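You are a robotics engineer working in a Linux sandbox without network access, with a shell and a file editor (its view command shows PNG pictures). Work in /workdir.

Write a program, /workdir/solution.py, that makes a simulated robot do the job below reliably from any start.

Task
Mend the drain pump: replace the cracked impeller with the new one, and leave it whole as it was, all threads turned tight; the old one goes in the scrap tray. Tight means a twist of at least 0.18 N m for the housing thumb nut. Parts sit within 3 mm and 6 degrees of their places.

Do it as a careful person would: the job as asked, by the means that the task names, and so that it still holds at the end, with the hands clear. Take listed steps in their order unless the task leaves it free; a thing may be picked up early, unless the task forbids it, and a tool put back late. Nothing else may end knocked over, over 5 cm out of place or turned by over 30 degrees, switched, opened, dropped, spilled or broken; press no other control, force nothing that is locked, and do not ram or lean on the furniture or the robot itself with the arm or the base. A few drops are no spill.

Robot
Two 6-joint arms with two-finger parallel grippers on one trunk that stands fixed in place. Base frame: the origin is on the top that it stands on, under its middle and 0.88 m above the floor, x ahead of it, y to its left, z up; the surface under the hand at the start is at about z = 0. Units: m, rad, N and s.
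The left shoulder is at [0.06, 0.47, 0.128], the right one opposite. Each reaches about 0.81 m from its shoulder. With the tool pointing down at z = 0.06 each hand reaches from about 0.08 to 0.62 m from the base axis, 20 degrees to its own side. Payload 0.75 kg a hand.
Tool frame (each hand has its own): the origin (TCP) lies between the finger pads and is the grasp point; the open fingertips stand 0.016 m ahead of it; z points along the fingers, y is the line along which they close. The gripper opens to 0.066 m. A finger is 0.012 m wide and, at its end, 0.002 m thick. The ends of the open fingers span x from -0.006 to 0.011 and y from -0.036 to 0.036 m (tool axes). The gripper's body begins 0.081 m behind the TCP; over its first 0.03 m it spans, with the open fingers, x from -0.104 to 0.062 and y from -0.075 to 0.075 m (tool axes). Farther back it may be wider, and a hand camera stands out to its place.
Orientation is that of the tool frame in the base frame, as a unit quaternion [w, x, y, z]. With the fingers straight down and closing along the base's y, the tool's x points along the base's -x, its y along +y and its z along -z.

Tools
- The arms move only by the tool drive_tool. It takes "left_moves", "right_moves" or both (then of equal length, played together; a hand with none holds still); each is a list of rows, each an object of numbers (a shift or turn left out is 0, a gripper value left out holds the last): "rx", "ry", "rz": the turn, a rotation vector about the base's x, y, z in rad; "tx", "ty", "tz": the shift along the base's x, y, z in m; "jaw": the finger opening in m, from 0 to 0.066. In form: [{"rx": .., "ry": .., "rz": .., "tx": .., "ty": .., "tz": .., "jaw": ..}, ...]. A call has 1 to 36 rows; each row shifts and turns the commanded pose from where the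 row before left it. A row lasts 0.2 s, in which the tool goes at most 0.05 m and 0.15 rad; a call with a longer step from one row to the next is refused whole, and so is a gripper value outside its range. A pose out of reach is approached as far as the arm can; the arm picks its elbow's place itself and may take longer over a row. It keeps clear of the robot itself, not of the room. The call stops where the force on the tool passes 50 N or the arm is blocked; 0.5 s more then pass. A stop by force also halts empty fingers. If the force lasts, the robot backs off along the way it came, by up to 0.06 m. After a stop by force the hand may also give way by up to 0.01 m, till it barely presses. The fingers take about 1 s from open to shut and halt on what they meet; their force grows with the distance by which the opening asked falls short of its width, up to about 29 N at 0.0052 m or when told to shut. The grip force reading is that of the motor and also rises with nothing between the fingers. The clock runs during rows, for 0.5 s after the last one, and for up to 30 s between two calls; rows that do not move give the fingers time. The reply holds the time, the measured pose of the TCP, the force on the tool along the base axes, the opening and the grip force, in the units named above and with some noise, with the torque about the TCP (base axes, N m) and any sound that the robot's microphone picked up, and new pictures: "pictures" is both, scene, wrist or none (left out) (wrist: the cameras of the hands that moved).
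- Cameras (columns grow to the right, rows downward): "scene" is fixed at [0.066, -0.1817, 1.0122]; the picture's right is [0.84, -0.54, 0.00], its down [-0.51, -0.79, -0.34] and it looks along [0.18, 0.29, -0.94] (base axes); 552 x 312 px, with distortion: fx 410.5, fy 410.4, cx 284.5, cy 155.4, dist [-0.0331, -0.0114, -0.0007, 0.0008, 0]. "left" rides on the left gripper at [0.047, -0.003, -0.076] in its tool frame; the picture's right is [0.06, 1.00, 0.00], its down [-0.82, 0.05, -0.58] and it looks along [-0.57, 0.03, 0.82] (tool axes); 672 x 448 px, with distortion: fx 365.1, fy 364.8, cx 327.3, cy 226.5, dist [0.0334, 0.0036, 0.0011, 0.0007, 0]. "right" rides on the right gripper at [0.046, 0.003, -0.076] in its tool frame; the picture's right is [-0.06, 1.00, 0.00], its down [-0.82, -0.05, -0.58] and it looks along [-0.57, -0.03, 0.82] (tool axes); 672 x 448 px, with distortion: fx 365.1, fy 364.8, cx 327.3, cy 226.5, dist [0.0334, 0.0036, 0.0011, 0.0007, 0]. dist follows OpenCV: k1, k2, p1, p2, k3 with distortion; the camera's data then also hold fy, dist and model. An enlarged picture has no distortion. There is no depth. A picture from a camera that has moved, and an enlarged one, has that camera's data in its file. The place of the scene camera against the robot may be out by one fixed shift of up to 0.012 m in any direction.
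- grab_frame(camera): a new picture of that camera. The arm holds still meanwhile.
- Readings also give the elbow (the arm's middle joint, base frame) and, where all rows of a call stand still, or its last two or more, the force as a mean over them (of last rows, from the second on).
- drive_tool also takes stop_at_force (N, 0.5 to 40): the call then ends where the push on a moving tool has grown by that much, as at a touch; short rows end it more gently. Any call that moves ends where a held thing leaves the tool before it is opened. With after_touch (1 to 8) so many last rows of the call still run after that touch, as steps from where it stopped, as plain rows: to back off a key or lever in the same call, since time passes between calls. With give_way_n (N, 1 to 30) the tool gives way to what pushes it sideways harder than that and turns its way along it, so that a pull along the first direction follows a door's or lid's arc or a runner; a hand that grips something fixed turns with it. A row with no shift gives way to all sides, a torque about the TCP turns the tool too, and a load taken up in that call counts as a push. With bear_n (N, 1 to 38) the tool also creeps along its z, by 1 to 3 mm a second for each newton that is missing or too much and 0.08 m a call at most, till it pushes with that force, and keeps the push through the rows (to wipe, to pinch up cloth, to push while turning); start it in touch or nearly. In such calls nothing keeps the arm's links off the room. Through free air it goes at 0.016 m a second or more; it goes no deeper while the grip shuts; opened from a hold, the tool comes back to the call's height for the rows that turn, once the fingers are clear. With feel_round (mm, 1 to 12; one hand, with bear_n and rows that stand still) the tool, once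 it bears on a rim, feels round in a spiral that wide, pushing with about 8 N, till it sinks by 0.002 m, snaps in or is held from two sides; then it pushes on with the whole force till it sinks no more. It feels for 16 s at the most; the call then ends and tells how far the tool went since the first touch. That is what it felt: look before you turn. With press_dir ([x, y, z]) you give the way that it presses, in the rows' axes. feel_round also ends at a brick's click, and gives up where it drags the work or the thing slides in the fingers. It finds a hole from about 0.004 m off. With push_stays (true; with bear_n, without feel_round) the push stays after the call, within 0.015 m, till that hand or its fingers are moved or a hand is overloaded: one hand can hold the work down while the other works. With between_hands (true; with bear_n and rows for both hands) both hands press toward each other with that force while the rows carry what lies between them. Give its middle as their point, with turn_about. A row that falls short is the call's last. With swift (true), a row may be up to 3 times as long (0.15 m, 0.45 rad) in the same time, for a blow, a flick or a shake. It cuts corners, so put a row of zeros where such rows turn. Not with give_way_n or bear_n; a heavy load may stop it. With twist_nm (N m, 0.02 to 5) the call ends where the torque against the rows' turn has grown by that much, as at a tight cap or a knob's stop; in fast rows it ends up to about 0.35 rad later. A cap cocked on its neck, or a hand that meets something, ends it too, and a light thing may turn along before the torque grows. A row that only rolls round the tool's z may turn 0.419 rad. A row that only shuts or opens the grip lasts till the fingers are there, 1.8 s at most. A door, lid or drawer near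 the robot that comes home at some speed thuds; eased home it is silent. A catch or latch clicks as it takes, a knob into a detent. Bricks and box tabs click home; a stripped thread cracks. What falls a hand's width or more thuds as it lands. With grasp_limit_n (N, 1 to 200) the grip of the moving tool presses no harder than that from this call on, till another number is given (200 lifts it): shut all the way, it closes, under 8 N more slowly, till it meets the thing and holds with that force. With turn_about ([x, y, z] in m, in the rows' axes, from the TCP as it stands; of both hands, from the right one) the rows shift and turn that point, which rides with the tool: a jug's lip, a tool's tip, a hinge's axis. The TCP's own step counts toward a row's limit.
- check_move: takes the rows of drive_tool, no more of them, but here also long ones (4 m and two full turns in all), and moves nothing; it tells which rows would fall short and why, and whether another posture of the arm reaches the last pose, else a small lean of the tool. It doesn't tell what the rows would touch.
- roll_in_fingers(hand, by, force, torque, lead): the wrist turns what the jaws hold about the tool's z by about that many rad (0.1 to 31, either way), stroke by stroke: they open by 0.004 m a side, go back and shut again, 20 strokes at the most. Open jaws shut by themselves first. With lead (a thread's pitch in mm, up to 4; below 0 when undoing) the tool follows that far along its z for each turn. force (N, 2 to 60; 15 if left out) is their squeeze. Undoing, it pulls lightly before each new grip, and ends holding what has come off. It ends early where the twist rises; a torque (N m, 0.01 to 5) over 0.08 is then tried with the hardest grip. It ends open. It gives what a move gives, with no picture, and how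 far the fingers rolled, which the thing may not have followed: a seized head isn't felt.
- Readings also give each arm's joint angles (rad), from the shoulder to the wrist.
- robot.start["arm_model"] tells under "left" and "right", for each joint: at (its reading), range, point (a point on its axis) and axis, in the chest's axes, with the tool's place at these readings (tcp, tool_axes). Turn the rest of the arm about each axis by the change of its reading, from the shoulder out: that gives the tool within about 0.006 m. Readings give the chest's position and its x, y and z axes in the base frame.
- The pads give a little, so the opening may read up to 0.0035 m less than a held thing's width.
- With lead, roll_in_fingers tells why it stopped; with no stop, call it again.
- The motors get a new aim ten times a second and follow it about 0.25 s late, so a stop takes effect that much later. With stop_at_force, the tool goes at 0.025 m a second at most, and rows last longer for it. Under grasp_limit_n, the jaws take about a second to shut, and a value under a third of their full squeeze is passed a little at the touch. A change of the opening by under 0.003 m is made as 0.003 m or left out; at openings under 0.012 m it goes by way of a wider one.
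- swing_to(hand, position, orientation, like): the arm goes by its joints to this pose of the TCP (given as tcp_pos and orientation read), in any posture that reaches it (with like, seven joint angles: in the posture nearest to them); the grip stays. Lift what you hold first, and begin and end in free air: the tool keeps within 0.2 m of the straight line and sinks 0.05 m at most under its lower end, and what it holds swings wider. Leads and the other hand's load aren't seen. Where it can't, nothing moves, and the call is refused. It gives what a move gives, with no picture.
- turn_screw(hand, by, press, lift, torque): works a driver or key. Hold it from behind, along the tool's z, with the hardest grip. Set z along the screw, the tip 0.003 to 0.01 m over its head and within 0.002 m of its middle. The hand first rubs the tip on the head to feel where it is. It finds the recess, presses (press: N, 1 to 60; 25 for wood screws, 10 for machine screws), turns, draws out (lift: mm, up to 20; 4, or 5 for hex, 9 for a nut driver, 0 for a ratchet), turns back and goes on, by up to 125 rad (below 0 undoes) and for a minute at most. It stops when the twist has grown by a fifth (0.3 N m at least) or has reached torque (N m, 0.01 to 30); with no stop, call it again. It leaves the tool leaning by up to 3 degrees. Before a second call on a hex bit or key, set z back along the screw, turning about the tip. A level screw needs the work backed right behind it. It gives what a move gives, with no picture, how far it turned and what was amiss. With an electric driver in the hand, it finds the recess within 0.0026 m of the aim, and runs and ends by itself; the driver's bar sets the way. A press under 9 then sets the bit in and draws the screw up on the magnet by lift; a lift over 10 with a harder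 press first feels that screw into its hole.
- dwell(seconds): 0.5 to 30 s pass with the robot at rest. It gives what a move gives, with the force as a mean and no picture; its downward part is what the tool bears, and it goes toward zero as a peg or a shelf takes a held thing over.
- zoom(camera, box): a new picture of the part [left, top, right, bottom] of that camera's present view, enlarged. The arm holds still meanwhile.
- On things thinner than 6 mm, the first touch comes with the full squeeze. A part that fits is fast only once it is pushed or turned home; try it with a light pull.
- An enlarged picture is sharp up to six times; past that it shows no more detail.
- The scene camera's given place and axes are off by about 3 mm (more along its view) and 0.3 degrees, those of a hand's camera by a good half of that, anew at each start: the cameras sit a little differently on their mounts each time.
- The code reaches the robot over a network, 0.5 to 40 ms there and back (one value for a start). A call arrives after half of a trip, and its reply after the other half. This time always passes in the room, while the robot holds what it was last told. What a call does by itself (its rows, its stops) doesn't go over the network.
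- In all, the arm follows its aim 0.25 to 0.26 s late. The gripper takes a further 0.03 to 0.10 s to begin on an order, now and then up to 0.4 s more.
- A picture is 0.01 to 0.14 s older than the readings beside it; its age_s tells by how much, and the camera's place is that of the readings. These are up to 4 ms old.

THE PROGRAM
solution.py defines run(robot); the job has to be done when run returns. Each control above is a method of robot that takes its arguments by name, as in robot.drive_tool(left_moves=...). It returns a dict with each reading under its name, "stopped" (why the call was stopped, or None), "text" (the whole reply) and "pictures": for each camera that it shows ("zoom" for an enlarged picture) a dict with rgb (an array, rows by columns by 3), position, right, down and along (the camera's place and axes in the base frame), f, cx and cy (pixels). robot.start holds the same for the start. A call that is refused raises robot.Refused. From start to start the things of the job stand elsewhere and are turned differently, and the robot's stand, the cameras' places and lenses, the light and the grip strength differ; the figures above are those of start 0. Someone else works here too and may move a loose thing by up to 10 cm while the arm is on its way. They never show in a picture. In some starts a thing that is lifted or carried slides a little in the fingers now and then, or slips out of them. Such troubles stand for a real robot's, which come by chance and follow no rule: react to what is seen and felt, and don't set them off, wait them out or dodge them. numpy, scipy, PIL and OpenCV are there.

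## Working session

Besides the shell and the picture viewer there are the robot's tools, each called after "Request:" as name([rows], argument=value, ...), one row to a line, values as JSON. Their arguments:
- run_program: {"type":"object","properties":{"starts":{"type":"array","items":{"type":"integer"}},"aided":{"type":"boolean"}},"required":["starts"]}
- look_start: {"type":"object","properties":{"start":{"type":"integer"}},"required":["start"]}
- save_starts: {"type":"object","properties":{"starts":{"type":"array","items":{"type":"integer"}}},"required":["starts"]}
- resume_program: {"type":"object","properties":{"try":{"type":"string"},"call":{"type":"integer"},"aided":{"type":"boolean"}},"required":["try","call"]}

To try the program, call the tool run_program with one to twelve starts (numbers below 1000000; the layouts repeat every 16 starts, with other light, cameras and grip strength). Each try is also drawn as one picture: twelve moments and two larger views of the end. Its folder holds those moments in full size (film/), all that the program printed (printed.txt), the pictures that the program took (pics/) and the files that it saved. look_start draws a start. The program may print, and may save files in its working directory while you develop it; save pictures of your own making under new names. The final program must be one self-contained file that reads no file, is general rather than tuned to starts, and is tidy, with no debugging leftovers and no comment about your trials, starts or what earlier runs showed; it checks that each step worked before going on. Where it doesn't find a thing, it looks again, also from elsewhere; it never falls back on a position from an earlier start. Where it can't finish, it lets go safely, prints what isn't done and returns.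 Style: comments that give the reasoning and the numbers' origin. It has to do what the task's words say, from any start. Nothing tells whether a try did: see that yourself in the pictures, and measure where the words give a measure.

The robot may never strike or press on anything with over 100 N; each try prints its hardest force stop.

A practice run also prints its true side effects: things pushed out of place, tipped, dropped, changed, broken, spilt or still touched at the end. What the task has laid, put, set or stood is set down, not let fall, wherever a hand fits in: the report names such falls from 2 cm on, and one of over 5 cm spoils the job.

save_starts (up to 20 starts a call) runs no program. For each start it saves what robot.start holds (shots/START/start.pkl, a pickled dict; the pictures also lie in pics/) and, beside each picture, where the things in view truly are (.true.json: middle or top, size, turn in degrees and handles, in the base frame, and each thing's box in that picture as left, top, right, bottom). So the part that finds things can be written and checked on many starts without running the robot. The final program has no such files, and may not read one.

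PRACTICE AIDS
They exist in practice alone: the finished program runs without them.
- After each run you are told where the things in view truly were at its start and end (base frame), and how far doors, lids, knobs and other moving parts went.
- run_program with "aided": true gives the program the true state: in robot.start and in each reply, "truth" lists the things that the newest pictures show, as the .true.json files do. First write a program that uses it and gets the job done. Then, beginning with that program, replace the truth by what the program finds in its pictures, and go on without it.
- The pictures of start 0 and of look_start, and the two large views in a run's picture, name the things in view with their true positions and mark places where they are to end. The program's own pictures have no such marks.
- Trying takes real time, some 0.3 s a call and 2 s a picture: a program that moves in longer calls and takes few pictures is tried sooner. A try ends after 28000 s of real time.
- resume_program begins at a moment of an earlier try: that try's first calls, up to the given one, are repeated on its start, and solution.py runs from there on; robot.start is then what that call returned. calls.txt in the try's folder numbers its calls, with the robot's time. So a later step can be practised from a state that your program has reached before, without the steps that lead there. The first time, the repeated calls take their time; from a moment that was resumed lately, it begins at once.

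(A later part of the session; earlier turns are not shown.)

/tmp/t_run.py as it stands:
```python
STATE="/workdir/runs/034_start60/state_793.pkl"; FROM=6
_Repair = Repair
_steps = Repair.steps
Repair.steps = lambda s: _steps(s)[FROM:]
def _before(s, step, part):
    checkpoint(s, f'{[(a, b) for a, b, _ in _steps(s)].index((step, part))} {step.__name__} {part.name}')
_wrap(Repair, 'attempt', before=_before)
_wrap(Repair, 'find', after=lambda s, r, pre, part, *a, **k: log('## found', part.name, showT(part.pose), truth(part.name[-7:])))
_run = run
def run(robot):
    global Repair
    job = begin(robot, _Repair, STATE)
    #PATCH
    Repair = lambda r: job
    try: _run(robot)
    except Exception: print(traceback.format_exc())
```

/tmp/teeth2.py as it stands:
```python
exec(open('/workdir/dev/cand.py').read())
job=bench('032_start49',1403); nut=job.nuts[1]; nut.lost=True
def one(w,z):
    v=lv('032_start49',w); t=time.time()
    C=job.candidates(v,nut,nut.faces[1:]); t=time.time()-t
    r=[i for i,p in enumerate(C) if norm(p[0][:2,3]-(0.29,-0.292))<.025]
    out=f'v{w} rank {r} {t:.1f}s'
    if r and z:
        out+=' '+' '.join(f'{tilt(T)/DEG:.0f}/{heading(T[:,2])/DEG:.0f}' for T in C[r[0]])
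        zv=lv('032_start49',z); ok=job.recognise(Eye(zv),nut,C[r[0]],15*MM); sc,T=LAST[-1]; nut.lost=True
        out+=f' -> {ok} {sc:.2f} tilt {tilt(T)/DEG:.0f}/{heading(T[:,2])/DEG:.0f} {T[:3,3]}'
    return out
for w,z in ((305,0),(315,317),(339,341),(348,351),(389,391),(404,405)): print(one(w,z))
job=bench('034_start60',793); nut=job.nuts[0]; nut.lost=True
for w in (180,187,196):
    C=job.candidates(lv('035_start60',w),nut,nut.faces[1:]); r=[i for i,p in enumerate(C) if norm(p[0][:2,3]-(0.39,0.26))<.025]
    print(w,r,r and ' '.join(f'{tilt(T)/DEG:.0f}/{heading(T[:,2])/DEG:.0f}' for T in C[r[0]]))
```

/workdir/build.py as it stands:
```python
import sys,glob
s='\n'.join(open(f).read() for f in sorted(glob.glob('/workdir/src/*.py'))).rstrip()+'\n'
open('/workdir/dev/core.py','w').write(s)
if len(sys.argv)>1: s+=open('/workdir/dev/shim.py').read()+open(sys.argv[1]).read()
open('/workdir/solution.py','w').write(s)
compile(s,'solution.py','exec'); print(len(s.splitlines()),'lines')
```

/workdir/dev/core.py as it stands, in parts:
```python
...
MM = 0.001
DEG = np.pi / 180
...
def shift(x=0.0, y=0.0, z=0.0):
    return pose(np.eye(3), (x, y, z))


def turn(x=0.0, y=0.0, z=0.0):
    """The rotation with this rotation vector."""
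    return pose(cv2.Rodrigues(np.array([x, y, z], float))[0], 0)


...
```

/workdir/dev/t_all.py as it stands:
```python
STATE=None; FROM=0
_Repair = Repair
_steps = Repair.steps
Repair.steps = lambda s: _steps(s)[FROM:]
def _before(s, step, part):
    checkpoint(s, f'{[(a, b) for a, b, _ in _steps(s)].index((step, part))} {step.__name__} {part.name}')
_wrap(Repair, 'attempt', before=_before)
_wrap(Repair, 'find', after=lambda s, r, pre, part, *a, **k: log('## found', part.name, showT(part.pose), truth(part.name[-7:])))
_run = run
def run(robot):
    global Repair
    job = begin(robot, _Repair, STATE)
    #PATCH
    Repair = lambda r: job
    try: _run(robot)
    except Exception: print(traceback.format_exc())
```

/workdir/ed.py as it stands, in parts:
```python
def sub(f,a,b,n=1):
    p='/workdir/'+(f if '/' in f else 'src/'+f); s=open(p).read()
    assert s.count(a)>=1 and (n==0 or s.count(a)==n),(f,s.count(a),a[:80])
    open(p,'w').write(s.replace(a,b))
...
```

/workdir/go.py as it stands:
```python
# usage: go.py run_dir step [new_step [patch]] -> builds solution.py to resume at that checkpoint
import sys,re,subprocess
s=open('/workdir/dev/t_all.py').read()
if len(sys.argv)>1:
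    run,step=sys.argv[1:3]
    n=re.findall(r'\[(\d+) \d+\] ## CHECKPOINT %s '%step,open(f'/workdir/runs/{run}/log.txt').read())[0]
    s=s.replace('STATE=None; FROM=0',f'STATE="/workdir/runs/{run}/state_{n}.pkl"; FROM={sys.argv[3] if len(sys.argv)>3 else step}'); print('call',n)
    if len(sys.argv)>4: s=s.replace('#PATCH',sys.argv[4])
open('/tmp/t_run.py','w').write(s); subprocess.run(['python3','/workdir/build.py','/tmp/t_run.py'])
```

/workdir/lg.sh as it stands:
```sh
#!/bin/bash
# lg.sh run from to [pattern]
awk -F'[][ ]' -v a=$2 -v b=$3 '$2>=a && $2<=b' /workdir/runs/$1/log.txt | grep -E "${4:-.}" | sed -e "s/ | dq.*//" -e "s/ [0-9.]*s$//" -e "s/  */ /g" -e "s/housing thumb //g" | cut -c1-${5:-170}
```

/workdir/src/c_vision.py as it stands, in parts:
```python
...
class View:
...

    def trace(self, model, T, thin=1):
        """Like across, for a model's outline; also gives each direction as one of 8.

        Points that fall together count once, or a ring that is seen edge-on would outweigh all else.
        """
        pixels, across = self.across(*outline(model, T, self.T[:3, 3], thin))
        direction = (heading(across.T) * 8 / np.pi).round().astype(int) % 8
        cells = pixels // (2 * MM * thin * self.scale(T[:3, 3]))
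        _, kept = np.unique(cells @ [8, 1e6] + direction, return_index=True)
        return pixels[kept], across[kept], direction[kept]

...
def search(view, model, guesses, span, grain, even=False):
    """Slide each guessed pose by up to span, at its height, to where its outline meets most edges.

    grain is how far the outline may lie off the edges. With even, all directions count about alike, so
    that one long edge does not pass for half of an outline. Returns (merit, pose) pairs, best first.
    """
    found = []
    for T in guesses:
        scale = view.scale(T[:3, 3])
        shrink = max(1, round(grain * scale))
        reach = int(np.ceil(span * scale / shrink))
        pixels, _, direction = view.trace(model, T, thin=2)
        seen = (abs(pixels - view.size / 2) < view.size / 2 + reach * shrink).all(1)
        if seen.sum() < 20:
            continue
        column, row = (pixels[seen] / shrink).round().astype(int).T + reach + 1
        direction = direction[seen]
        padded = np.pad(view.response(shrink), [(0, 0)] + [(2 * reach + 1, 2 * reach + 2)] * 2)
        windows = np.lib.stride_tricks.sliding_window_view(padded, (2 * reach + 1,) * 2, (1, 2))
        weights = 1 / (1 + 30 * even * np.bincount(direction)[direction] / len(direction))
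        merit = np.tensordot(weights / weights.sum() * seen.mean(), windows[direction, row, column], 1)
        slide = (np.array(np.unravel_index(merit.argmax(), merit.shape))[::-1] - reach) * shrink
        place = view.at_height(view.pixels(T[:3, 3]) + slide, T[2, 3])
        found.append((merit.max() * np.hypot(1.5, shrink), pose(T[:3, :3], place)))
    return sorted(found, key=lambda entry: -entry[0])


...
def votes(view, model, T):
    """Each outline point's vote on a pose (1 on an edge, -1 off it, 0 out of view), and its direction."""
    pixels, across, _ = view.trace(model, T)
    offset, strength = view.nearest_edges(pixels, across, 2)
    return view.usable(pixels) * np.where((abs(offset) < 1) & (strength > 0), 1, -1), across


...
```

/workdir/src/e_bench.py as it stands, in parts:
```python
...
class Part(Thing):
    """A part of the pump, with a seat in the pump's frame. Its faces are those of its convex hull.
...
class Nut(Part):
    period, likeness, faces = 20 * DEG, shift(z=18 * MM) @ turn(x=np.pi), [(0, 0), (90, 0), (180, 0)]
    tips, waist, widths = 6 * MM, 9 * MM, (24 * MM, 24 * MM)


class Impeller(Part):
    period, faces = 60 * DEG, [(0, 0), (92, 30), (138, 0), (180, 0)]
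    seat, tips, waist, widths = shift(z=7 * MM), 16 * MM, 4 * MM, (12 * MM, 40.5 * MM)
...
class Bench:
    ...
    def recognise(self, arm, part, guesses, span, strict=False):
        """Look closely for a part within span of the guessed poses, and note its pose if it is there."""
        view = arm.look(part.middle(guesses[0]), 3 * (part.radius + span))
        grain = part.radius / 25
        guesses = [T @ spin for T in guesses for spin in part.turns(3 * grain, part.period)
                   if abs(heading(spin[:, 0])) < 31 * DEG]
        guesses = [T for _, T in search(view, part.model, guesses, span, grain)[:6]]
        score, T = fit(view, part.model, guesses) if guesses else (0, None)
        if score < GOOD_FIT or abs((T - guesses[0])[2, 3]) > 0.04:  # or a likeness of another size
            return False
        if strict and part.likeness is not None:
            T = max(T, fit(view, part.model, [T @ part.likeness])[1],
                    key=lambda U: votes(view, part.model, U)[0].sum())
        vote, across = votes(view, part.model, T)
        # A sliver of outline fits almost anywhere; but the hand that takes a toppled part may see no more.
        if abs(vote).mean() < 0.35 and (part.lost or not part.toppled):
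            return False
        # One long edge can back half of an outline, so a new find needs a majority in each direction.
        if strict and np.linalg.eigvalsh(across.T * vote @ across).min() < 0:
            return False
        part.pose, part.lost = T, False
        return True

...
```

```bash
cd /workdir; cat /tmp/r2.txt; python3 - <<'EOF'
from ed import *
sub('c_vision.py','def trace(self, model, T, thin=1):','def trace(self, model, T, cell, thin=1):')
sub('c_vision.py','Points that fall together count once,','Points that fall into one cell count once,')
sub('c_vision.py','pixels // (2 * MM * thin * self.scale','pixels // (cell * self.scale')
sub('c_vision.py','view.trace(model, T, thin=2)','view.trace(model, T, min(KK * grain, 4 * MM), thin=2)')
sub('c_vision.py','view.trace(model, T)','view.trace(model, T, 2 * MM)')
EOF
python3 build.py; for k in 1.5 3; do (sed "1a KK=$k" /tmp/teeth2.py > /tmp/t_$k.py; python3 /tmp/t_$k.py > /tmp/o_$k.txt) & done; wait; cat /tmp/o_1.5.txt /tmp/o_3.txt;  for k in 2 4; do (sed "1a KK=$k" /tmp/teeth2.py > /tmp/t_$k.py; python3 /tmp/t_$k.py > /tmp/o_$k.txt) & done; wait; cat /tmp/o_2.txt /tmp/o_4.txt; cat /tmp/r2.txt
```

```text
1464 lines
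v305 rank [0, 2] 12.3s
v315 rank [1] 8.4s 90/103 90/-74 90/88 90/-88 90/116 90/159 -> True 0.90 tilt 91/103 [ 0.29  -0.301  0.008]
v339 rank [] 12.2s
v348 rank [3] 9.5s 90/-138 90/-67 90/103 90/-88 90/88 90/116 90/-103 -> True 0.91 tilt 91/102 [ 0.289 -0.301  0.007]
v389 rank [1] 9.7s 90/103 90/-138 90/-67 90/116 90/39 90/88 90/159 90/-81 90/24 -> True 0.91 tilt 91/103 [ 0.29  -0.302  0.007]
v404 rank [] 12.0s
180 [0, 1] 90/74 90/180 90/-3 90/166 90/130 90/-32 90/18 180/180 90/151 90/32
187 [0] 90/-173 90/151 90/166 90/-3 180/180 90/-159 90/138 90/18 90/-145 90/-130
196 [0] 90/-173 90/-3 90/-159 90/173 90/145 180/-173 180/173 90/-18 90/18 90/159
v305 rank [0, 2] 11.0s
v315 rank [1] 8.4s 90/103 90/-74 90/88 90/-88 90/116 90/39 90/24 -> True 0.90 tilt 91/103 [ 0.29  -0.301  0.008]
v339 rank [] 11.2s
v348 rank [0] 9.4s 90/103 90/-138 90/-67 90/-88 90/88 -> True 0.91 tilt 91/102 [ 0.289 -0.301  0.007]
v389 rank [1] 9.7s 90/103 90/-138 90/-67 90/116 90/39 90/88 90/159 90/-81 90/24 -> True 0.91 tilt 91/103 [ 0.29  -0.302  0.007]
v404 rank [] 11.5s
180 [0, 2] 90/74 90/180 90/-3 90/166 90/130 90/-32 180/180 90/151 90/-18 90/18
187 [0] 90/-173 90/151 90/173 90/-3 90/-159 90/138 90/18 180/180 90/-145 90/-130
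196 [0] 90/180 90/-166 90/-3 90/-151 90/166 180/180 90/-18 90/151
v305 rank [0, 1] 10.9s
v315 rank [1] 9.0s 90/103 90/-74 90/88 90/-88 90/116 -> True 0.90 tilt 91/103 [ 0.29  -0.301  0.008]
v339 rank [] 13.7s
v348 rank [3] 9.4s 90/-67 90/103 90/-138 90/-88 90/88 90/116 90/-103 -> True 0.91 tilt 91/102 [ 0.289 -0.301  0.007]
v389 rank [1] 10.6s 90/103 90/-67 90/116 90/39 90/88 90/159 90/-81 90/24 -> True 0.91 tilt 91/103 [ 0.29  -0.302  0.007]
v404 rank [] 13.3s
180 [0, 1] 90/74 90/180 90/-3 90/166 90/130 90/-32 180/180 90/151 90/-18 90/11
187 [0] 90/-173 90/166 90/151 90/-3 180/180 90/-159 90/138 90/18 90/-145 90/-130
196 [0] 90/-173 90/-3 90/-159 90/173 90/145 180/180 90/-18 90/18 90/159 90/130
v305 rank [0, 1] 10.2s
v315 rank [1] 8.4s 90/103 90/-67 90/-81 90/88 90/-138 90/39 90/24 -> True 0.90 tilt 91/103 [ 0.29  -0.301  0.008]
v339 rank [] 13.6s
v348 rank [2] 9.4s 90/-67 90/-138 90/103 90/88 90/-88 90/39 90/-103 90/24 -> True 0.91 tilt 91/102 [ 0.289 -0.301  0.007]
v389 rank [2] 9.5s 90/103 90/-67 90/116 90/39 90/88 90/-81 90/24 -> True 0.90 tilt 91/103 [ 0.29  -0.302  0.007]
v404 rank [] 13.3s
180 [0, 2, 3] 90/74 90/180 90/-3 90/166 90/130 90/-32 180/180 90/151 90/-18 90/11
187 [1] 90/-173 90/166 90/151 90/-11 90/11 90/138 90/-159 180/173 90/-145 180/-173
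196 [0] 90/180 90/-166 90/-3 90/-151 90/166 180/-173 90/145 90/-18 180/173 90/130
```

```bash
cd /workdir; cat /tmp/r2.txt; pgrep -af rank2; python3 - <<'EOF'
from ed import *
sub('c_vision.py','KK * grain','3 * grain')
sub('e_bench.py','''    tips, waist, widths = 6 * MM, 9 * MM, (24 * MM, 24 * MM)
''','''    tips, waist, widths = 6 * MM, 9 * MM, (24 * MM, 24 * MM)
    # From afar, one that stands on its edge looks much like one that lies flat.
    doubts = Part.doubts + [turn(z=angle) @ shift(-9 * MM, 0, 13 * MM) @ turn(y=90 * DEG)
                            for angle in np.arange(36) * 10 * DEG]
''')
EOF
python3 build.py; sed -e 's/nut.faces\[1:\]/nut.faces[:1]/' -e 's/nut,C\[r\[0\]\],15/nut,C[r[0]]+[C[r[0]][0]@R for R in nut.doubts],15/' /tmp/teeth2.py > /tmp/t3.py; time python3 /tmp/t3.py; cat /tmp/r2.txt
```

```text
1467 lines
v305 rank [3] 0.6s
v315 rank [1] 0.6s 0/0 -> True 0.90 tilt 91/103 [ 0.29  -0.301  0.008]
v339 rank [3] 0.9s 0/0 0/0 -> True 0.79 tilt 91/103 [ 0.291 -0.3    0.01 ]
v348 rank [0] 0.5s 0/0 -> True 0.91 tilt 91/102 [ 0.289 -0.301  0.007]
v389 rank [0] 0.8s 0/0 -> True 0.90 tilt 91/103 [ 0.29  -0.302  0.007]
v404 rank [2] 0.9s 0/0 0/0 -> True 0.78 tilt 91/103 [ 0.291 -0.301  0.01 ]
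180 [0] 0/0 0/0
187 [0] 0/0 0/0
196 [1] 0/0
real	0m9.372s
user	0m9.306s
sys	0m0.369s
```

```bash
cd /workdir; python3 go.py 034_start60 6
```

```text
1581 lines
call 793
```

Request:
resume_program(try="034_start60", call=793, aided=true)

```text
start 60: the program ran to its end; ended at 2378 s after 908 calls; force stops 0; side effects: none; picture: runs/036_start60/film.png
truly, at the start (base frame, m): pump housing middle [0.248, 0.046, 0.118], turned -94.0 degrees; new impeller middle [0.444, 0.207, 0.004], turned 71.0 degrees; housing thumb nut middle [0.272, 0.091, 0.101], turned -94.0 degrees; housing thumb nut middle [0.265, -0.002, 0.101], turned -94.0 degrees; cracked impeller middle [0.268, 0.044, 0.106], turned -94.0 degrees; drainer scrap top [0.271, -0.116, 0.009], turned -94.0 degrees; drain pump motor middle [0.268, 0.044, 0.057], turned -94.0 degrees; scrap tray middle [0.271, -0.116, 0.017], turned -94.0 degrees; drain pump work board middle [0.35, -0.002, -0.001], turned -94.0 degrees; order card middle [0.476, 0.009, 0.534], turned 176.0 degrees; sponge middle [0.48, -0.1, 0.549]; bag of socks middle [0.594, 0.174, 0.542]; clothes peg middle [0.567, 0.027, 0.541], turned -92.0 degrees; counter zero key middle [0.506, -0.222, 0.026], slid to -0.0 (shut 0.0, open 0.003); drain pump leaflet middle [0.634, 0.139, 0.126], turned -93.0 degrees; clothes peg jaw middle [0.584, 0.031, 0.541], turned to -0.0 degrees (shut 0.0, open 16.0)
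truly, at the end (base frame, m): pump housing middle [0.247, 0.046, 0.118], turned -94.0 degrees; housing thumb nut middle [0.271, 0.091, 0.101], turned 19.0 degrees; housing thumb nut middle [0.264, -0.003, 0.101], turned 155.0 degrees; cracked impeller middle [0.271, -0.114, 0.02], turned 26.0 degrees; drainer scrap top [0.271, -0.116, 0.009], turned -94.0 degrees; print key middle [0.496, -0.504, 0.091], slid to -0.0 (shut 0.0, open 0.003); wash card middle [0.22, -0.544, -0.006], turned -179.0 degrees; wash card middle [0.35, -0.543, -0.006], turned -102.0 degrees; token counter switch middle [0.496, -0.256, 0.022], turned to -0.0 degrees (shut 0.0, open 40.0); ticket printer lid middle [0.571, -0.509, 0.094], turned to -0.0 degrees (shut 0.0, open 100.0); counter zero key middle [0.506, -0.222, 0.026], slid to -0.0 (shut 0.0, open 0.003); scrap tray middle [0.271, -0.116, 0.017], turned -94.0 degrees; token counter weighing pan middle [0.585, -0.21, 0.078], slid to 0.0 (shut -0.002, open 0.024); drain pump motor middle [0.268, 0.044, 0.057], turned -94.0 degrees; sealer time dial middle [0.593, 0.492, 0.02], turned to 60.0 degrees (shut 0.0, open 180.0); folded tea towel middle [0.545, -0.287, 0.541], turned -93.0 degrees
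truly, parts that move: counter zero key slides from 0 (shut) to 3 (open) mm: -0 at the start, -0 to -0 on the way, -0 at the end; clothes peg jaw turns from 0 (shut) to 16 (open) degrees: -0 at the start, -0 to -0 on the way, -0 at the end; print key slides from 0 (shut) to 3 (open) mm: -0 at the start, -0 to -0 on the way, -0 at the end; token counter switch turns from 0 (shut) to 40 (open) degrees: -0 at the start, -0 to -0 on the way, -0 at the end; ticket printer lid turns from 0 (shut) to 100 (open) degrees: -0 at the start, -0 to -0 on the way, -0 at the end; token counter weighing pan slides from -2 (shut) to 24 (open) mm: 0 at the start, 0 to 0 on the way, 0 at the end; sealer time dial turns from 0 (shut) to 180 (open) degrees: 60 at the start, 60 to 60 on the way, 60 at the end; sealer arm turns from 0 (shut) to 20 (open) degrees: -0 at the start, -0 to -0 on the way, -0 at the end
The left thumb nut is down to 0.2 mm and took 0.39 N m.
The right thumb nut is down to 0.2 mm and took 0.34 N m.
The pump is mended.
```

```bash
cd /workdir; cat /tmp/r2.txt; ./lg.sh 036_start60 793 3000 "found|PRINT|plan|grip|lower|CHECK" 150 | head -70
```

```text
pump 0 0 0 0 0 0 0 0 0 0 0 0 0 0
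scrap tray 0 0 0 0 0 0 0 0 0 0 0 0 0 0 0 0 0 0
new impeller - 0 0 0 0 0 0 0 0 0 0 0 0 0 1 0 0 0 1 0 0 0 0 0 0
left thumb nut 0 0 0 0 0 0 0 0 0 0 0
[793 1227] ## CHECKPOINT 6 put_on housing
[808 1267] ## found housing [280.3 369.7 43.8] yaw -77.2 tilt 126.7 [('pump housing', [0.253, 0.38, 0.02], -2.0, 127), ('nut', [0.387, 0.26, 0.006], 9
[814 1274] ## plan housing left [233. 351. 20.] yaw -158 lean 35 | [455. 349. 91.] yaw -5 lean 52 |
[844 1306] ## grip housing 0.0303
[869 1347] ## lower True [ -3. 2.3 -14.1] [0.3 0.8 0.8] 9.3
[885 1367] ## found housing [414.5 365.3 -7. ] yaw 108.0 tilt 0.2 [('pump housing', [0.422, 0.347, 0.024], 18.0, 0), ('nut', [0.387, 0.26, 0.006], 92.
[885 1367] ## plan housing left [413. 368. 51.] yaw 126 lean 0 | [269. 40. 144.] yaw 13 lean 0 |
[898 1384] ## grip housing 0.0304
[947 1433] ## lower False [-0.1 -0.9 3.9] [-1.6 -0.5 -0.1] -2.2
[955 1442] ## lower True [ 0.4 -1. -4. ] [-0.1 -0.1 -0.3] 10.6
[963 1449] ## CHECKPOINT 7 fasten left thumb nut
[974 1460] ## found left thumb nut [394.5 258. 6.2] yaw 91.2 tilt 90.1 [('nut', [0.387, 0.26, 0.006], 92.0, 90), ('nut', [0.37, -0.24, 0.0], 127.0, 0)
[980 1466] ## plan left thumb nut left [377. 258. 14.] yaw -178 lean 35 | [359. 347. 22.] yaw -85 lean 52 |
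[1008 1496] ## grip left thumb nut 0.024
[1037 1536] ## lower True [ -3.3 0.9 -13.6] [ 0.5 0.8 -0.5] 10.7
[1054 1557] ## found left thumb nut [373.3 340.2 -6.5] yaw -8.1 tilt 0.3 [('nut', [0.372, 0.34, 0.0], 105.0, 0), ('nut', [0.37, -0.24, 0.0], 127.0, 0)
[1054 1557] ## plan left thumb nut left [376. 339. 16.] yaw -18 lean 0 | [269. 83. 115.] yaw -95 lean 0 |
[1074 1576] ## grip left thumb nut 0.024
[1110 1617] ## lower True [-0.3 -0.8 -2.2] [-0.4 -0.6 -0.2] 9.5
[1292 1880] PRINT The left thumb nut is down to 0.2 mm and took 0.39 N m.
[1292 1880] ## CHECKPOINT 8 fasten right thumb nut
[1306 1898] ## found right thumb nut [ 360.4 -245.1 -6.4] yaw 12.9 tilt 1.4 [('nut', [0.272, 0.091, 0.101], 19.0, 0), ('nut', [0.37, -0.24, 0.0], 127.
[1306 1898] ## plan right thumb nut right [ 363. -243. 16.] yaw 43 lean 1 | [262. -5. 115.] yaw 85 lean 0 |
[1322 1915] ## grip right thumb nut 0.0238
[1356 1955] ## lower True [-0.3 0.2 -2.3] [0.5 0.1 0. ] 7.3
[1601 2260] PRINT The right thumb nut is down to 0.2 mm and took 0.34 N m.
[1601 2260] ## CHECKPOINT 9 keep_scrapped cracked impeller
[1614 2277] ## found cracked impeller [411.4 -70.6 2.5] yaw -35.1 tilt 0.4 [('new impeller', [0.268, 0.044, 0.106], -34.0, 0), ('cracked impeller', [0
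[1621 2286] ## found scrap tray [ 266.7 -119.4 3.7] yaw -4.4 tilt 3.1 [('scrap tray', [0.271, -0.116, 0.017], -94.0, 0)]
[1629 2294] ## found cracked impeller [411. -71. 2.6] yaw -35.2 tilt 0.2 [('new impeller', [0.268, 0.044, 0.106], -34.0, 0), ('cracked impeller', [0.4
[1636 2302] ## found scrap tray [ 265.2 -120. 3.3] yaw -4.4 tilt 1.4 [('scrap tray', [0.271, -0.116, 0.017], -94.0, 0)]
[1636 2302] ## plan cracked impeller right [413. -69. 35.] yaw 45 lean 0 | [ 266. -117. 40.] yaw 76 lean 0 |
[1657 2324] ## grip cracked impeller 0.0117
[1688 2361] ## lower True [ -1.1 -0.5 -28.4] [-0.2 0.3 0. ] 14.0
[1693 2366] PRINT The pump is mended.
```

```bash
cd /workdir; cp -r src src_036; python3 go.py 031_start53 5
```

```text
1581 lines
call 693
```

Request:
resume_program(try="031_start53", call=693, aided=true)

```text
start 53: the program ran to its end; ended at 2308 s after 967 calls; force stops 1, the hardest at 58 N; side effects: none; picture: runs/037_start53/film.png
truly, at the start (base frame, m): pump housing middle [0.255, 0.011, 0.118], turned -92.0 degrees; new impeller middle [0.414, 0.139, 0.016], turned 135.0 degrees; housing thumb nut middle [0.277, 0.057, 0.101], turned -92.0 degrees; housing thumb nut middle [0.274, -0.037, 0.101], turned -92.0 degrees; cracked impeller middle [0.275, 0.01, 0.105], turned -92.0 degrees; drainer scrap top [0.285, -0.15, 0.009], turned -92.0 degrees; scrap tray middle [0.285, -0.15, 0.017], turned -92.0 degrees; drain pump motor middle [0.275, 0.01, 0.057], turned -92.0 degrees; drain pump work board middle [0.359, -0.032, -0.001], turned -92.0 degrees; sponge middle [0.489, -0.147, 0.549]; order card middle [0.484, -0.016, 0.534], turned 178.0 degrees; drain pump leaflet middle [0.638, 0.122, 0.125], turned -93.0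 degrees; counter zero key middle [0.524, -0.246, 0.026], slid to -0.0 (shut 0.0, open 0.003); token counter switch middle [0.516, -0.281, 0.022], turned to -0.0 degrees (shut 0.0, open 40.0); token counter weighing pan middle [0.603, -0.23, 0.078], slid to 0.0 (shut -0.002, open 0.024); folded tea towel middle [0.565, -0.309, 0.541], turned -91.0 degrees
truly, at the end (base frame, m): pump housing middle [0.521, 0.286, 0.024], turned 131.0 degrees; new impeller middle [0.275, 0.01, 0.105], turned -92.0 degrees; housing thumb nut middle [0.23, 0.326, 0.0], turned 1.0 degrees; housing thumb nut middle [0.436, -0.162, 0.017], turned -10.0 degrees; cracked impeller middle [0.429, -0.287, 0.004], turned -2.0 degrees; drainer scrap top [0.285, -0.15, 0.009], turned -92.0 degrees; wash card middle [0.251, -0.579, -0.007], turned -177.0 degrees; scrap tray middle [0.285, -0.15, 0.017], turned -92.0 degrees; print key middle [0.525, -0.528, 0.091], slid to -0.0 (shut 0.0, open 0.003); ticket printer switch middle [0.482, -0.569, 0.07], turned to 40.0 degrees (shut 0.0, open 40.0); wash card middle [0.382, -0.573, -0.007], turned -100.0 degrees; token counter switch middle [0.516, -0.281, 0.022], turned to -0.0 degrees (shut 0.0, open 40.0); counter zero key middle [0.524, -0.246, 0.026], slid to -0.0 (shut 0.0, open 0.003); weighing tray middle [0.291, 0.67, -0.001], turned -92.0 degrees; ticket printer lid middle [0.6, -0.53, 0.094], turned to -0.0 degrees (shut 0.0, open 100.0); sealer time dial middle [0.581, 0.471, 0.02], turned to 60.0 degrees (shut 0.0, open 180.0)
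truly, parts that move: counter zero key slides from 0 (shut) to 3 (open) mm: -0 at the start, -0 to -0 on the way, -0 at the end; token counter switch turns from 0 (shut) to 40 (open) degrees: -0 at the start, -0 to -0 on the way, -0 at the end; token counter weighing pan slides from -2 (shut) to 24 (open) mm: 0 at the start, 0 to 0 on the way, 0 at the end; ticket printer switch turns from 0 (shut) to 40 (open) degrees: 40 at the start, 40 to 40 on the way, 40 at the end; print key slides from 0 (shut) to 3 (open) mm: -0 at the start, -0 to -0 on the way, -0 at the end; ticket printer lid turns from 0 (shut) to 100 (open) degrees: -0 at the start, -0 to -0 on the way, -0 at the end; sealer time dial turns from 0 (shut) to 180 (open) degrees: 60 at the start, 60 to 60 on the way, 60 at the end; sealer arm turns from 0 (shut) to 20 (open) degrees: -0 at the start, -0 to -0 on the way, -0 at the end
Setback: a stop (stopped in row 7 (left hand): the force on the tool passed its limit at 58 N (the readings are from after the stop); the commanded pose is now the measured one).
Setback: the hand does not get to its place.
Setback: the hand does not get to its place.
Setback: the hand does not get to its place.
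Setback: the housing is not where it was.
Setback: the hand does not get to its place.
Setback: the housing is not where it was.
Setback: the hand does not get to its place.
Setback: the hand does not get to its place.
Setback: the pump is not clearly seen.
Given up: the pump is not clearly seen. Not done: put on the housing; fasten the left thumb nut; fasten the right thumb nut; check the tray for the cracked impeller
```

```bash
cd /workdir; ./lg.sh 037_start53 693 3000 "found|PRINT|plan|grip|CHECK" 110 | head -60
```

```text
[693 1138] ## CHECKPOINT 5 put_on new impeller
[701 1147] ## found new impeller [380.9 206.2 -10.1] yaw -23.2 tilt 0.1 [('new impeller', [0.38, 0.206, 0.004]
[701 1147] ## plan new impeller left [380. 207. 22.] yaw -43 lean 15 | [274. 9. 125.] yaw -92 lean 15 |
[717 1164] ## grip new impeller 0.0116
[789 1235] ## CHECKPOINT 6 put_on housing
[801 1264] ## found housing [405.6 93.2 54.1] yaw 128.5 tilt 126.7 [('pump housing', [0.434, 0.097, 0.032], -1
[807 1271] ## plan housing left [440. 131. 30.] yaw 47 lean 35 | [435. 302. 91.] yaw -22 lean 52 |
[823 1288] ## grip housing 0.0302
[872 1374] PRINT Setback: a stop (stopped in row 7 (left hand): the force on the tool passed its limit at 58 N
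[888 1415] ## found housing [321. 216.4 40.3] yaw 117.2 tilt 125.1 [('pump housing', [0.303, 0.197, 0.015], -1
[894 1421] ## plan housing left [269. 209. 17.] yaw -172 lean 35 | [443. 338. 88.] yaw -2 lean 52 |
[936 1464] ## grip housing 0.031
[1003 1582] ## found housing [460.8 320.9 -8.5] yaw -156.6 tilt 0.7 [('pump housing', [0.478, 0.328, 0.024], 1
[1003 1582] ## plan housing left [458. 318. 50.] yaw -139 lean 1 | [277. 9. 144.] yaw 16 lean 0 |
[1039 1619] ## grip housing 0.0302
[1105 1684] PRINT Setback: the hand does not get to its place.
[1118 1706] ## plan housing left [462. 314. 51.] yaw -138 lean 2 | [277. 9. 144.] yaw 16 lean 0 |
[1161 1743] PRINT Setback: the hand does not get to its place.
[1163 1746] ## plan housing left [464. 310. 50.] yaw -137 lean 0 | [277. 9. 144.] yaw 16 lean 0 |
[1197 1777] ## grip housing 0.0302
[1243 1824] PRINT Setback: the hand does not get to its place.
[1257 1848] ## plan housing left [469. 306. 50.] yaw -134 lean 3 | [277. 9. 144.] yaw 16 lean 0 |
[1278 1865] PRINT Setback: the housing is not where it was.
[1291 1885] ## found housing [478.8 303.4 -8.6] yaw -150.6 tilt 0.3 [('pump housing', [0.495, 0.312, 0.024], 1
[1291 1885] ## plan housing left [477. 301. 50.] yaw -133 lean 0 | [277. 9. 144.] yaw 16 lean 0 |
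[1340 1933] ## grip housing 0.0302
[1378 1974] PRINT Setback: the hand does not get to its place.
[1403 2016] ## plan housing left [477. 296. 45.] yaw -130 lean 4 | [277. 9. 144.] yaw 16 lean 0 |
[1427 2036] PRINT Setback: the housing is not where it was.
[1442 2057] ## found housing [482.8 294.5 -8.7] yaw -146.8 tilt 0.4 [('pump housing', [0.498, 0.304, 0.024], 1
[1442 2057] ## plan housing left [481. 292. 50.] yaw -129 lean 0 | [277. 9. 144.] yaw 16 lean 0 |
[1481 2096] ## grip housing 0.0301
[1538 2151] PRINT Setback: the hand does not get to its place.
[1554 2178] ## plan housing left [486. 286. 49.] yaw -126 lean 3 | [277. 9. 144.] yaw 16 lean 0 |
[1598 2219] PRINT Setback: the hand does not get to its place.
[1600 2222] ## plan housing left [491. 285. 50.] yaw -178 lean 1 | [277. 9. 144.] yaw 16 lean 0 |
[1627 2251] ## grip housing 0.0304
[1639 2271] PRINT Setback: the pump is not clearly seen.
[1639 2271] PRINT Given up: the pump is not clearly seen. Not done: put on the housing; fasten the left thumb 
```

```bash
cd /workdir; ./lg.sh 037_start53 823 875 "" 150 | head -50; echo; ./lg.sh 037_start53 1003 1105 "go|fit|hold|PRINT" 130 | head -70
```

```text
[823 1288] ## grip housing 0.0302
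[824 1290] go l [0. 0. 6.] [0. 0. 0.] -> [ 1.2 -0.9 1.2] [-0.4 -0.2 0.2] F -4.7 w 0.0302
[825 1291] go l [ 1.2 -0.9 7.2] [-0.4 -0.2 0.2] -> [ 1.1 -0.6 0.4] [-0.2 -0.1 0.1] F -3.4 w 0.0302
[826 1292] go l [ 1.1 -0.6 6.4] [-0.2 -0.1 0.1] -> [ 1.6 -1. 0.4] [-0.1 -0. 0.1] F -3.8 w 0.0302
[827 1293] go l [ 1.6 -1. 6.4] [-0.1 -0. 0.1] -> [ 1.5 -0.5 1.3] [-0.2 -0.2 -0.1] F -4.5 w 0.0302
[829 1296] go l [ 0. 0. 50.] [0. 0. 0.] -> [ 1. -0.9 0.1] [-0.3 -0.3 -0. ] F -4.5 w 0.0302
[831 1298] go l [ 0. 0. 94.] [0. 0. 0.] -> [-1. 0.4 11.3] [-0.5 -1. 0.2] F -4.1 w 0.0302
[833 1304] go l [ 8.3 218.2 -63.6] [ 19.2 -90.5 -56. ] -> [ 1.1 0. -5.2] [ 0.3 -0.1 -0.3] F 1.7 w 0.0302
[835 1307] go l [ 1.1 0. -88.3] [ 0.3 -0.1 -0.3] -> [ -0.7 -1.7 -21.9] [ 1.7 -0.8 1.9] F 0.4 w 0.0302
[836 1308] go l [-0.7 -1.7 -3. ] [ 1.7 -0.8 1.9] -> [ 0.6 0.3 -3.1] [ 1.9 -0.9 2.3] F 0.0 w 0.0302
[837 1309] go l [ 0.6 0.3 -5. ] [ 1.9 -0.9 2.3] -> [-2.9 -3.5 -5.7] [ 1.9 -0.2 1.8] F 0.3 w 0.0302
[838 1311] go l [-2.9 -3.5 -7. ] [ 1.9 -0.2 1.8] -> [-1.5 -3.6 -5.8] [ 2. -0.6 1.6] F -0.1 w 0.0302
[839 1313] go l [-1.5 -3.6 -9. ] [ 2. -0.6 1.6] -> [-1.8 -3.9 -6.5] [ 1.8 -0.7 1.5] F -0.1 w 0.0302
[840 1314] go l [-1.8 -3.9 -3. ] [ 1.8 -0.7 1.5] -> [-1.9 -2.5 -3.3] [ 2.1 -0.5 2.8] F 0.2 w 0.0302
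[842 1320] go l [-1.9 -2.5 -5. ] [ 2.1 -0.5 2.8] -> [-55.4 35.4 -87.2] [ 119.2 -50. -100.3] F -3.2 w 0.0302
[844 1330] go l [-55.4 35.4 -7. ] [ 119.2 -50. -100.3] -> [-69.8 -43.5 -67.3] [-85. 31.7 74.3] F -5.3 w 0.0302
[846 1334] go l [-69.8 -43.5 -9. ] [-85. 31.7 74.3] -> [-65.6 -14.3 -53. ] [-132. 53.6 80.4] F -1.5 w 0.0302
[848 1341] go l [-65.6 -14.3 -11. ] [-132. 53.6 80.4] -> [-64.4 -26.3 -25.6] [-112.1 52.1 71.5] F -3.0 w 0.0302
[848 1341] ## lower True [ -64.4 -26.3 -270.4] [-112.1 52.1 71.5] -3.0
[850 1345] ## heard: thud
[852 1347] go l [-45.7 17. 11.2] [0. 0. 0.] -> [-45.6 16.3 18.8] [-25.3 12.4 5.3] F 2.9 w 0.0422
[854 1350] go l [-137.6 8.9 60.3] [ 86.1 27.4 -85.1] -> [-164.8 18.9 73.5] [ 79.3 40. -70.6] F 0.4 w 0.066
[856 1350] fit v190 housing 0.37 [558.1 442.7 -6.4] yaw 144.1 tilt 0.3 
[857 1350] fit v191 housing 0.38 [552. 251.1 6.5] yaw -88.6 tilt 1.2 
[858 1350] fit v192 housing 0.39 [574.5 258.9 59.2] yaw 78.7 tilt 178.3 
[859 1350] fit v193 housing 0.31 [613.9 454.2 53.5] yaw -122.4 tilt 128.4 
[862 1361] go l [-174.8 -111.1 73.5] [ 79.3 40. -70.6] -> [-195.3 -66.4 119.7] [ 65.2 26.4 -76.7] F -1.9 w 0.066
[864 1361] fit v195 housing 0.34 [595.8 260.7 8.7] yaw 85.0 tilt 10.9 
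[865 1361] fit v196 housing 0.22 [561.1 381.3 6.4] yaw 162.2 tilt 3.0 
[866 1361] fit v197 housing 0.37 [549.3 224.8 53.9] yaw -114.5 tilt 126.2 
[867 1361] fit v198 housing 0.50 [564. 401.3 54.3] yaw 101.9 tilt 122.4 
[868 1361] fit v199 housing 0.62 [436.3 256.9 40.6] yaw 177.0 tilt 116.6 
[870 1372] go l [ 0. 0. 37.2] [0. 0. 0.] -> [-39.7 -6.2 125.5] [-18.2 -18.7 -25.7] F -0.7 w 0.066
[871 1374] ## STOPPED stopped in row 7 (left hand): the force on the tool passed its limit at 58 N (the readings are from after the stop); the command
[872 1374] PRINT Setback: a stop (stopped in row 7 (left hand): the force on the tool passed its limit at 58 N (the readings are from after the stop);

[1003 1582] fit v222 housing 0.95 [460.8 320.9 -8.5] yaw -156.6 tilt 0.7 
[1003 1582] fit v222 housing 0.82 [460.8 320.9 -8.3] yaw 23.4 tilt 0.7 
[1005 1588] go l [33.8 -1.6 -6.7] [ 1.4 -0.8 -136.6] -> [ 0.4 2.4 -0.5] [ 1.2 -0.8 1.5] F -2.1 w 0.049
[1007 1591] go l [ 0.4 2.4 -104.5] [ 1.2 -0.8 1.5] -> [1.7 1.6 1.5] [ 0.7 -1.1 2. ] F 2.5 w 0.049
[1008 1591] fit v223 housing 0.90 [461. 319.6 -7.8] yaw -156.9 tilt 0.8 
[1011 1595] go l [ 1.9 0.5 -12.8] [ 0.7 -1.1 2. ] -> [0.5 1.6 2.7] [ 0.5 -0.8 1.8] F 2.3 w 0.049
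[1012 1595] fit v224 housing 0.83 [460.9 319.6 -7.9] yaw -157.0 tilt 0.6 
[1013 1595] fit v225 housing 0.84 [460.9 319.6 -8. ] yaw -157.0 tilt 0.6 
[1016 1599] go l [ 0.7 1.9 -22.5] [ 0.5 -0.8 1.8] -> [0.6 1.7 2.7] [ 0.5 -0.7 1.8] F 1.8 w 0.049
[1017 1599] fit v226 housing 0.86 [460.6 319.2 -7.9] yaw -157.1 tilt 0.4 
[1019 1602] go l [1, 3, 4, 5] [0.3 1.5 2.8] [ 0.5 -0.7 1.8] -> [0.8 1.1 1.8] [ 0.4 -0.9 1.7] F -2.1 w 0.049
[1020 1602] fit v227 housing 0.86 [460.5 319.2 -7.7] yaw -157.0 tilt 0.5 
[1022 1604] go l [1, 3, 4, 5] [0.7 1.1 2. ] [ 0.4 -0.9 1.7] -> [-1.3 0.7 1. ] [ 0.2 -0.4 1.7] F -2.9 w 0.049
[1023 1604] fit v228 housing 0.69 [460.8 319.2 -7.7] yaw -164.4 tilt 0.7 
[1025 1607] go l [3, 4, 5] [-1.1 0.6 1. ] [ 0.2 -0.4 1.7] -> [-0.3 1. 0.2] [ 0.3 -0.8 1.5] F -0.5 w 0.049
[1026 1607] fit v229 housing 0.87 [460.4 319.3 -7.8] yaw -157.0 tilt 0.5 
[1028 1610] go l [3, 4, 5] [-0.5 1.2 0.1] [ 0.3 -0.8 1.5] -> [-1.3 0.4 -1.7] [ 0. -0.9 1.4] F -0.7 w 0.049
[1029 1610] fit v230 housing 0.85 [460.5 319.3 -7.6] yaw -156.9 tilt 0.4 
[1031 1613] go l [1, 3, 4, 5] [-1.2 0.3 -1.5] [ 0. -0.9 1.4] -> [-1.1 0.3 -0.4] [-0.1 -1.2 0.7] F 0.1 w 0.049
[1032 1613] fit v231 housing 0.86 [460.5 319.3 -7.7] yaw -157.0 tilt 0.5 
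[1034 1615] go l [3, 4, 5] [-1.1 0.3 -0.5] [-0.1 -1.2 0.7] -> [-1. 0.5 -0.5] [-0.1 -1.3 0.6] F -1.2 w 0.049
[1035 1615] fit v232 housing 0.84 [460.4 319.3 -7.8] yaw -157.0 tilt 0.4 
[1037 1617] go l [3, 4, 5] [-1.1 0.5 -0.6] [-0.1 -1.3 0.6] -> [-0.7 0.2 -1.7] [-0.1 -1.4 -0. ] F -0.7 w 0.049
[1038 1617] fit v233 housing 0.71 [460.5 319.5 -7.8] yaw 175.9 tilt 0.6 
[1040 1620] go l [0. 0. 6.] [0. 0. 0.] -> [-4.4 2.1 -0.7] [0.2 0.4 1. ] F -4.5 w 0.0302
[1041 1622] go l [-4.4 2.1 5.3] [0.2 0.4 1. ] -> [ 0.3 -0.6 3.2] [-0.2 -0.2 0. ] F -2.7 w 0.0302
[1042 1623] go l [ 0.3 -0.6 9.2] [-0.2 -0.2 0. ] -> [-4.4 1.2 -0.3] [0.1 0.4 1. ] F -4.8 w 0.0302
[1043 1624] go l [-4.4 1.2 5.7] [0.1 0.4 1. ] -> [ 0.7 -0.4 3.3] [-0.1 -0.3 0. ] F -2.4 w 0.0302
[1044 1626] go l [ 0.7 -0.4 9.3] [-0.1 -0.3 0. ] -> [-4.2 1. -0.9] [-0. 0.4 0.4] F -5.8 w 0.0302
[1046 1627] fit v234 housing 0.89 [465.4 317.7 23.1] yaw -157.1 tilt 0.5 
[1046 1627] ## hold housing [ -2.8 1. -59.8] yaw -17.2 tilt 1.2
[1048 1630] go l [ 0. 0. 50.] [0. 0. 0.] -> [-2.7 0.2 -2.5] [-0. 0.5 1.3] F -4.7 w 0.0302
[1050 1633] go l [ 0. 0. 58.3] [0. 0. 0.] -> [-0.6 0.1 -1.5] [0.1 0.2 1.2] F -5.0 w 0.0302
[1052 1639] go l [-194.4 -309.5 -7.7] [ -1.2 0.8 158. ] -> [ 6.6 -2.8 -3.8] [ 0.4 1.5 -0.7] F -4.8 w 0.0302
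[1053 1639] fit v235 pump 0.87 [274.7 7.4 85.8] yaw -1.7 tilt 0.0 flat
[1055 1642] go l [ 6.9 -3.2 -13.8] [ 0.4 1.5 -0.7] -> [ 6.2 -0.5 -5.6] [0.8 1.5 0.5] F -1.1 w 0.0302
[1056 1642] fit v236 pump 0.83 [276.5 8.6 85.8] yaw -0.4 tilt 0.0 flat
[1058 1645] go l [ 8.3 0.1 -5.6] [0.8 1.5 1.9] -> [ 4.9 -3.4 -2. ] [ 0.1 1. -0.6] F -4.4 w 0.0302
[1059 1645] fit v237 pump 0.86 [272.1 7.3 85.8] yaw -3.0 tilt 0.0 flat
[1061 1647] go l [ 2.7 -3.9 -2. ] [ 0.1 1. -1.9] -> [ 4.7 -2.9 -1.4] [0.3 0.6 0.2] F -3.2 w 0.0302
[1062 1647] fit v238 pump 0.94 [274.2 7.8 85.8] yaw -1.6 tilt 0.0 flat
[1064 1650] go l [ 4.5 -2.9 -1.4] [0.3 0.6 0.3] -> [ 1.4 -3. -0.5] [0.2 0.6 0.2] F -4.7 w 0.0302
[1065 1650] fit v239 pump 0.79 [274.5 7.6 85.8] yaw -1.8 tilt 0.0 flat
[1067 1652] go l [3, 4, 5] [ 1.4 -3.3 -0.5] [0.2 0.6 0.1] -> [ 4.1 -4.4 5.7] [ 0.2 0.5 -1.1] F 2.4 w 0.0302
[1068 1652] fit v240 pump 0.82 [274.2 8. 85.8] yaw -1.7 tilt 0.0 flat
[1070 1655] go l [ 3.9 -4.2 5.7] [ 0.2 0.5 -1.2] -> [ 1.7 -5.5 0.4] [-0.3 -0.2 -0.2] F -4.5 w 0.0302
[1071 1655] fit v241 pump 0.79 [274.6 8. 85.8] yaw -1.7 tilt 0.0 flat
[1073 1658] go l [ 1.9 -5.2 0.4] [-0.3 -0.2 -0.2] -> [ 6.5 -3.4 1. ] [-0.3 -0.2 0.4] F -4.1 w 0.0302
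[1074 1658] fit v242 pump 0.90 [274.3 7.3 85.8] yaw -1.6 tilt 0.0 flat
[1077 1662] go l [ 6.4 -3.9 1. ] [-0.3 -0.2 0.4] -> [ 3. -4.9 3.8] [-0.8 -0.5 0.1] F -4.5 w 0.0302
[1078 1662] fit v243 pump 0.85 [274.3 8. 85.8] yaw -1.6 tilt 0.0 flat
[1079 1662] fit v244 housing 0.93 [271.4 12.3 114. ] yaw -1.7 tilt 0.8 
[1079 1662] ## hold housing [ -2.9 0.8 -59.7] yaw -17.1 tilt 1.0
[1080 1662] fit v245 pump 0.86 [274.4 7.8 85.8] yaw -1.7 tilt 0.0 flat
[1082 1665] go l [ 3. -4.5 -7.2] [-0.6 -0.5 0. ] -> [ 5.9 -10.5 2. ] [-1.6 -0.5 -0.3] F 14.3 w 0.0302
[1083 1665] fit v246 pump 0.73 [274.7 8.4 85.8] yaw -1.9 tilt 0.0 flat
[1085 1668] go l [ 6.2 -10. 2. ] [-1.6 -0.5 -0.6] -> [ 2. -3.6 4.3] [-0.8 -0.2 -0. ] F -0.8 w 0.0302
[1086 1668] fit v247 pump 0.81 [274.2 7. 85.8] yaw -1.7 tilt 0.0 flat
[1088 1671] go l [ 1.8 -4.4 4.3] [-0.9 -0.2 -0.1] -> [ 1.1 -2.4 4.6] [-0.7 -0.2 0.1] F -3.5 w 0.0302
[1089 1671] fit v248 pump 0.79 [274.3 8.1 85.8] yaw -1.5 tilt 0.0 flat
[1091 1673] go l [1, 3, 4, 5] [ 1. -2.2 4.6] [-0.7 -0.2 0.2] -> [ 4.1 -3.7 -6.1] [ 0.4 0.2 -1.2] F 0.2 w 0.0302
[1092 1673] fit v249 pump 0.83 [274.4 7.7 85.8] yaw -1.7 tilt 0.0 flat
[1095 1677] go l [ 4.2 -3.8 -6.1] [ 0.3 0.2 -1.2] -> [ 1. -1.4 4.2] [-0.4 -0. -0.1] F -3.6 w 0.0302
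[1096 1677] fit v250 pump 0.85 [274.7 8. 85.8] yaw -1.7 tilt 0.0 flat
[1098 1679] go l [1, 3, 4, 5] [ 1.3 -1.2 4.2] [-0.4 -0. -0.1] -> [ 3.1 -4.5 -5.4] [ 0.3 0.3 -0. ] F -0.4 w 0.0302
[1099 1679] fit v251 pump 0.87 [274.3 7.8 85.8] yaw -1.6 tilt 0.0 flat
[1101 1682] go l [ 3.1 -4.6 -5.4] [0.3 0.3 0.1] -> [ 1.1 -1.3 3.1] [-0.3 -0.6 0.1] F -3.9 w 0.0302
[1102 1682] fit v252 pump 0.85 [273.8 7.8 85.8] yaw -1.7 tilt 0.0 flat
[1104 1684] go l [1, 3, 4, 5] [ 0.6 -1.3 3.1] [-0.3 -0.6 0. ] -> [ 3.2 -4.7 -4. ] [ 0.1 -0.3 0. ] F 1.9 w 0.0302
[1105 1684] fit v253 pump 0.80 [274.7 8. 85.8] yaw -1.7 tilt 0.0 flat
```

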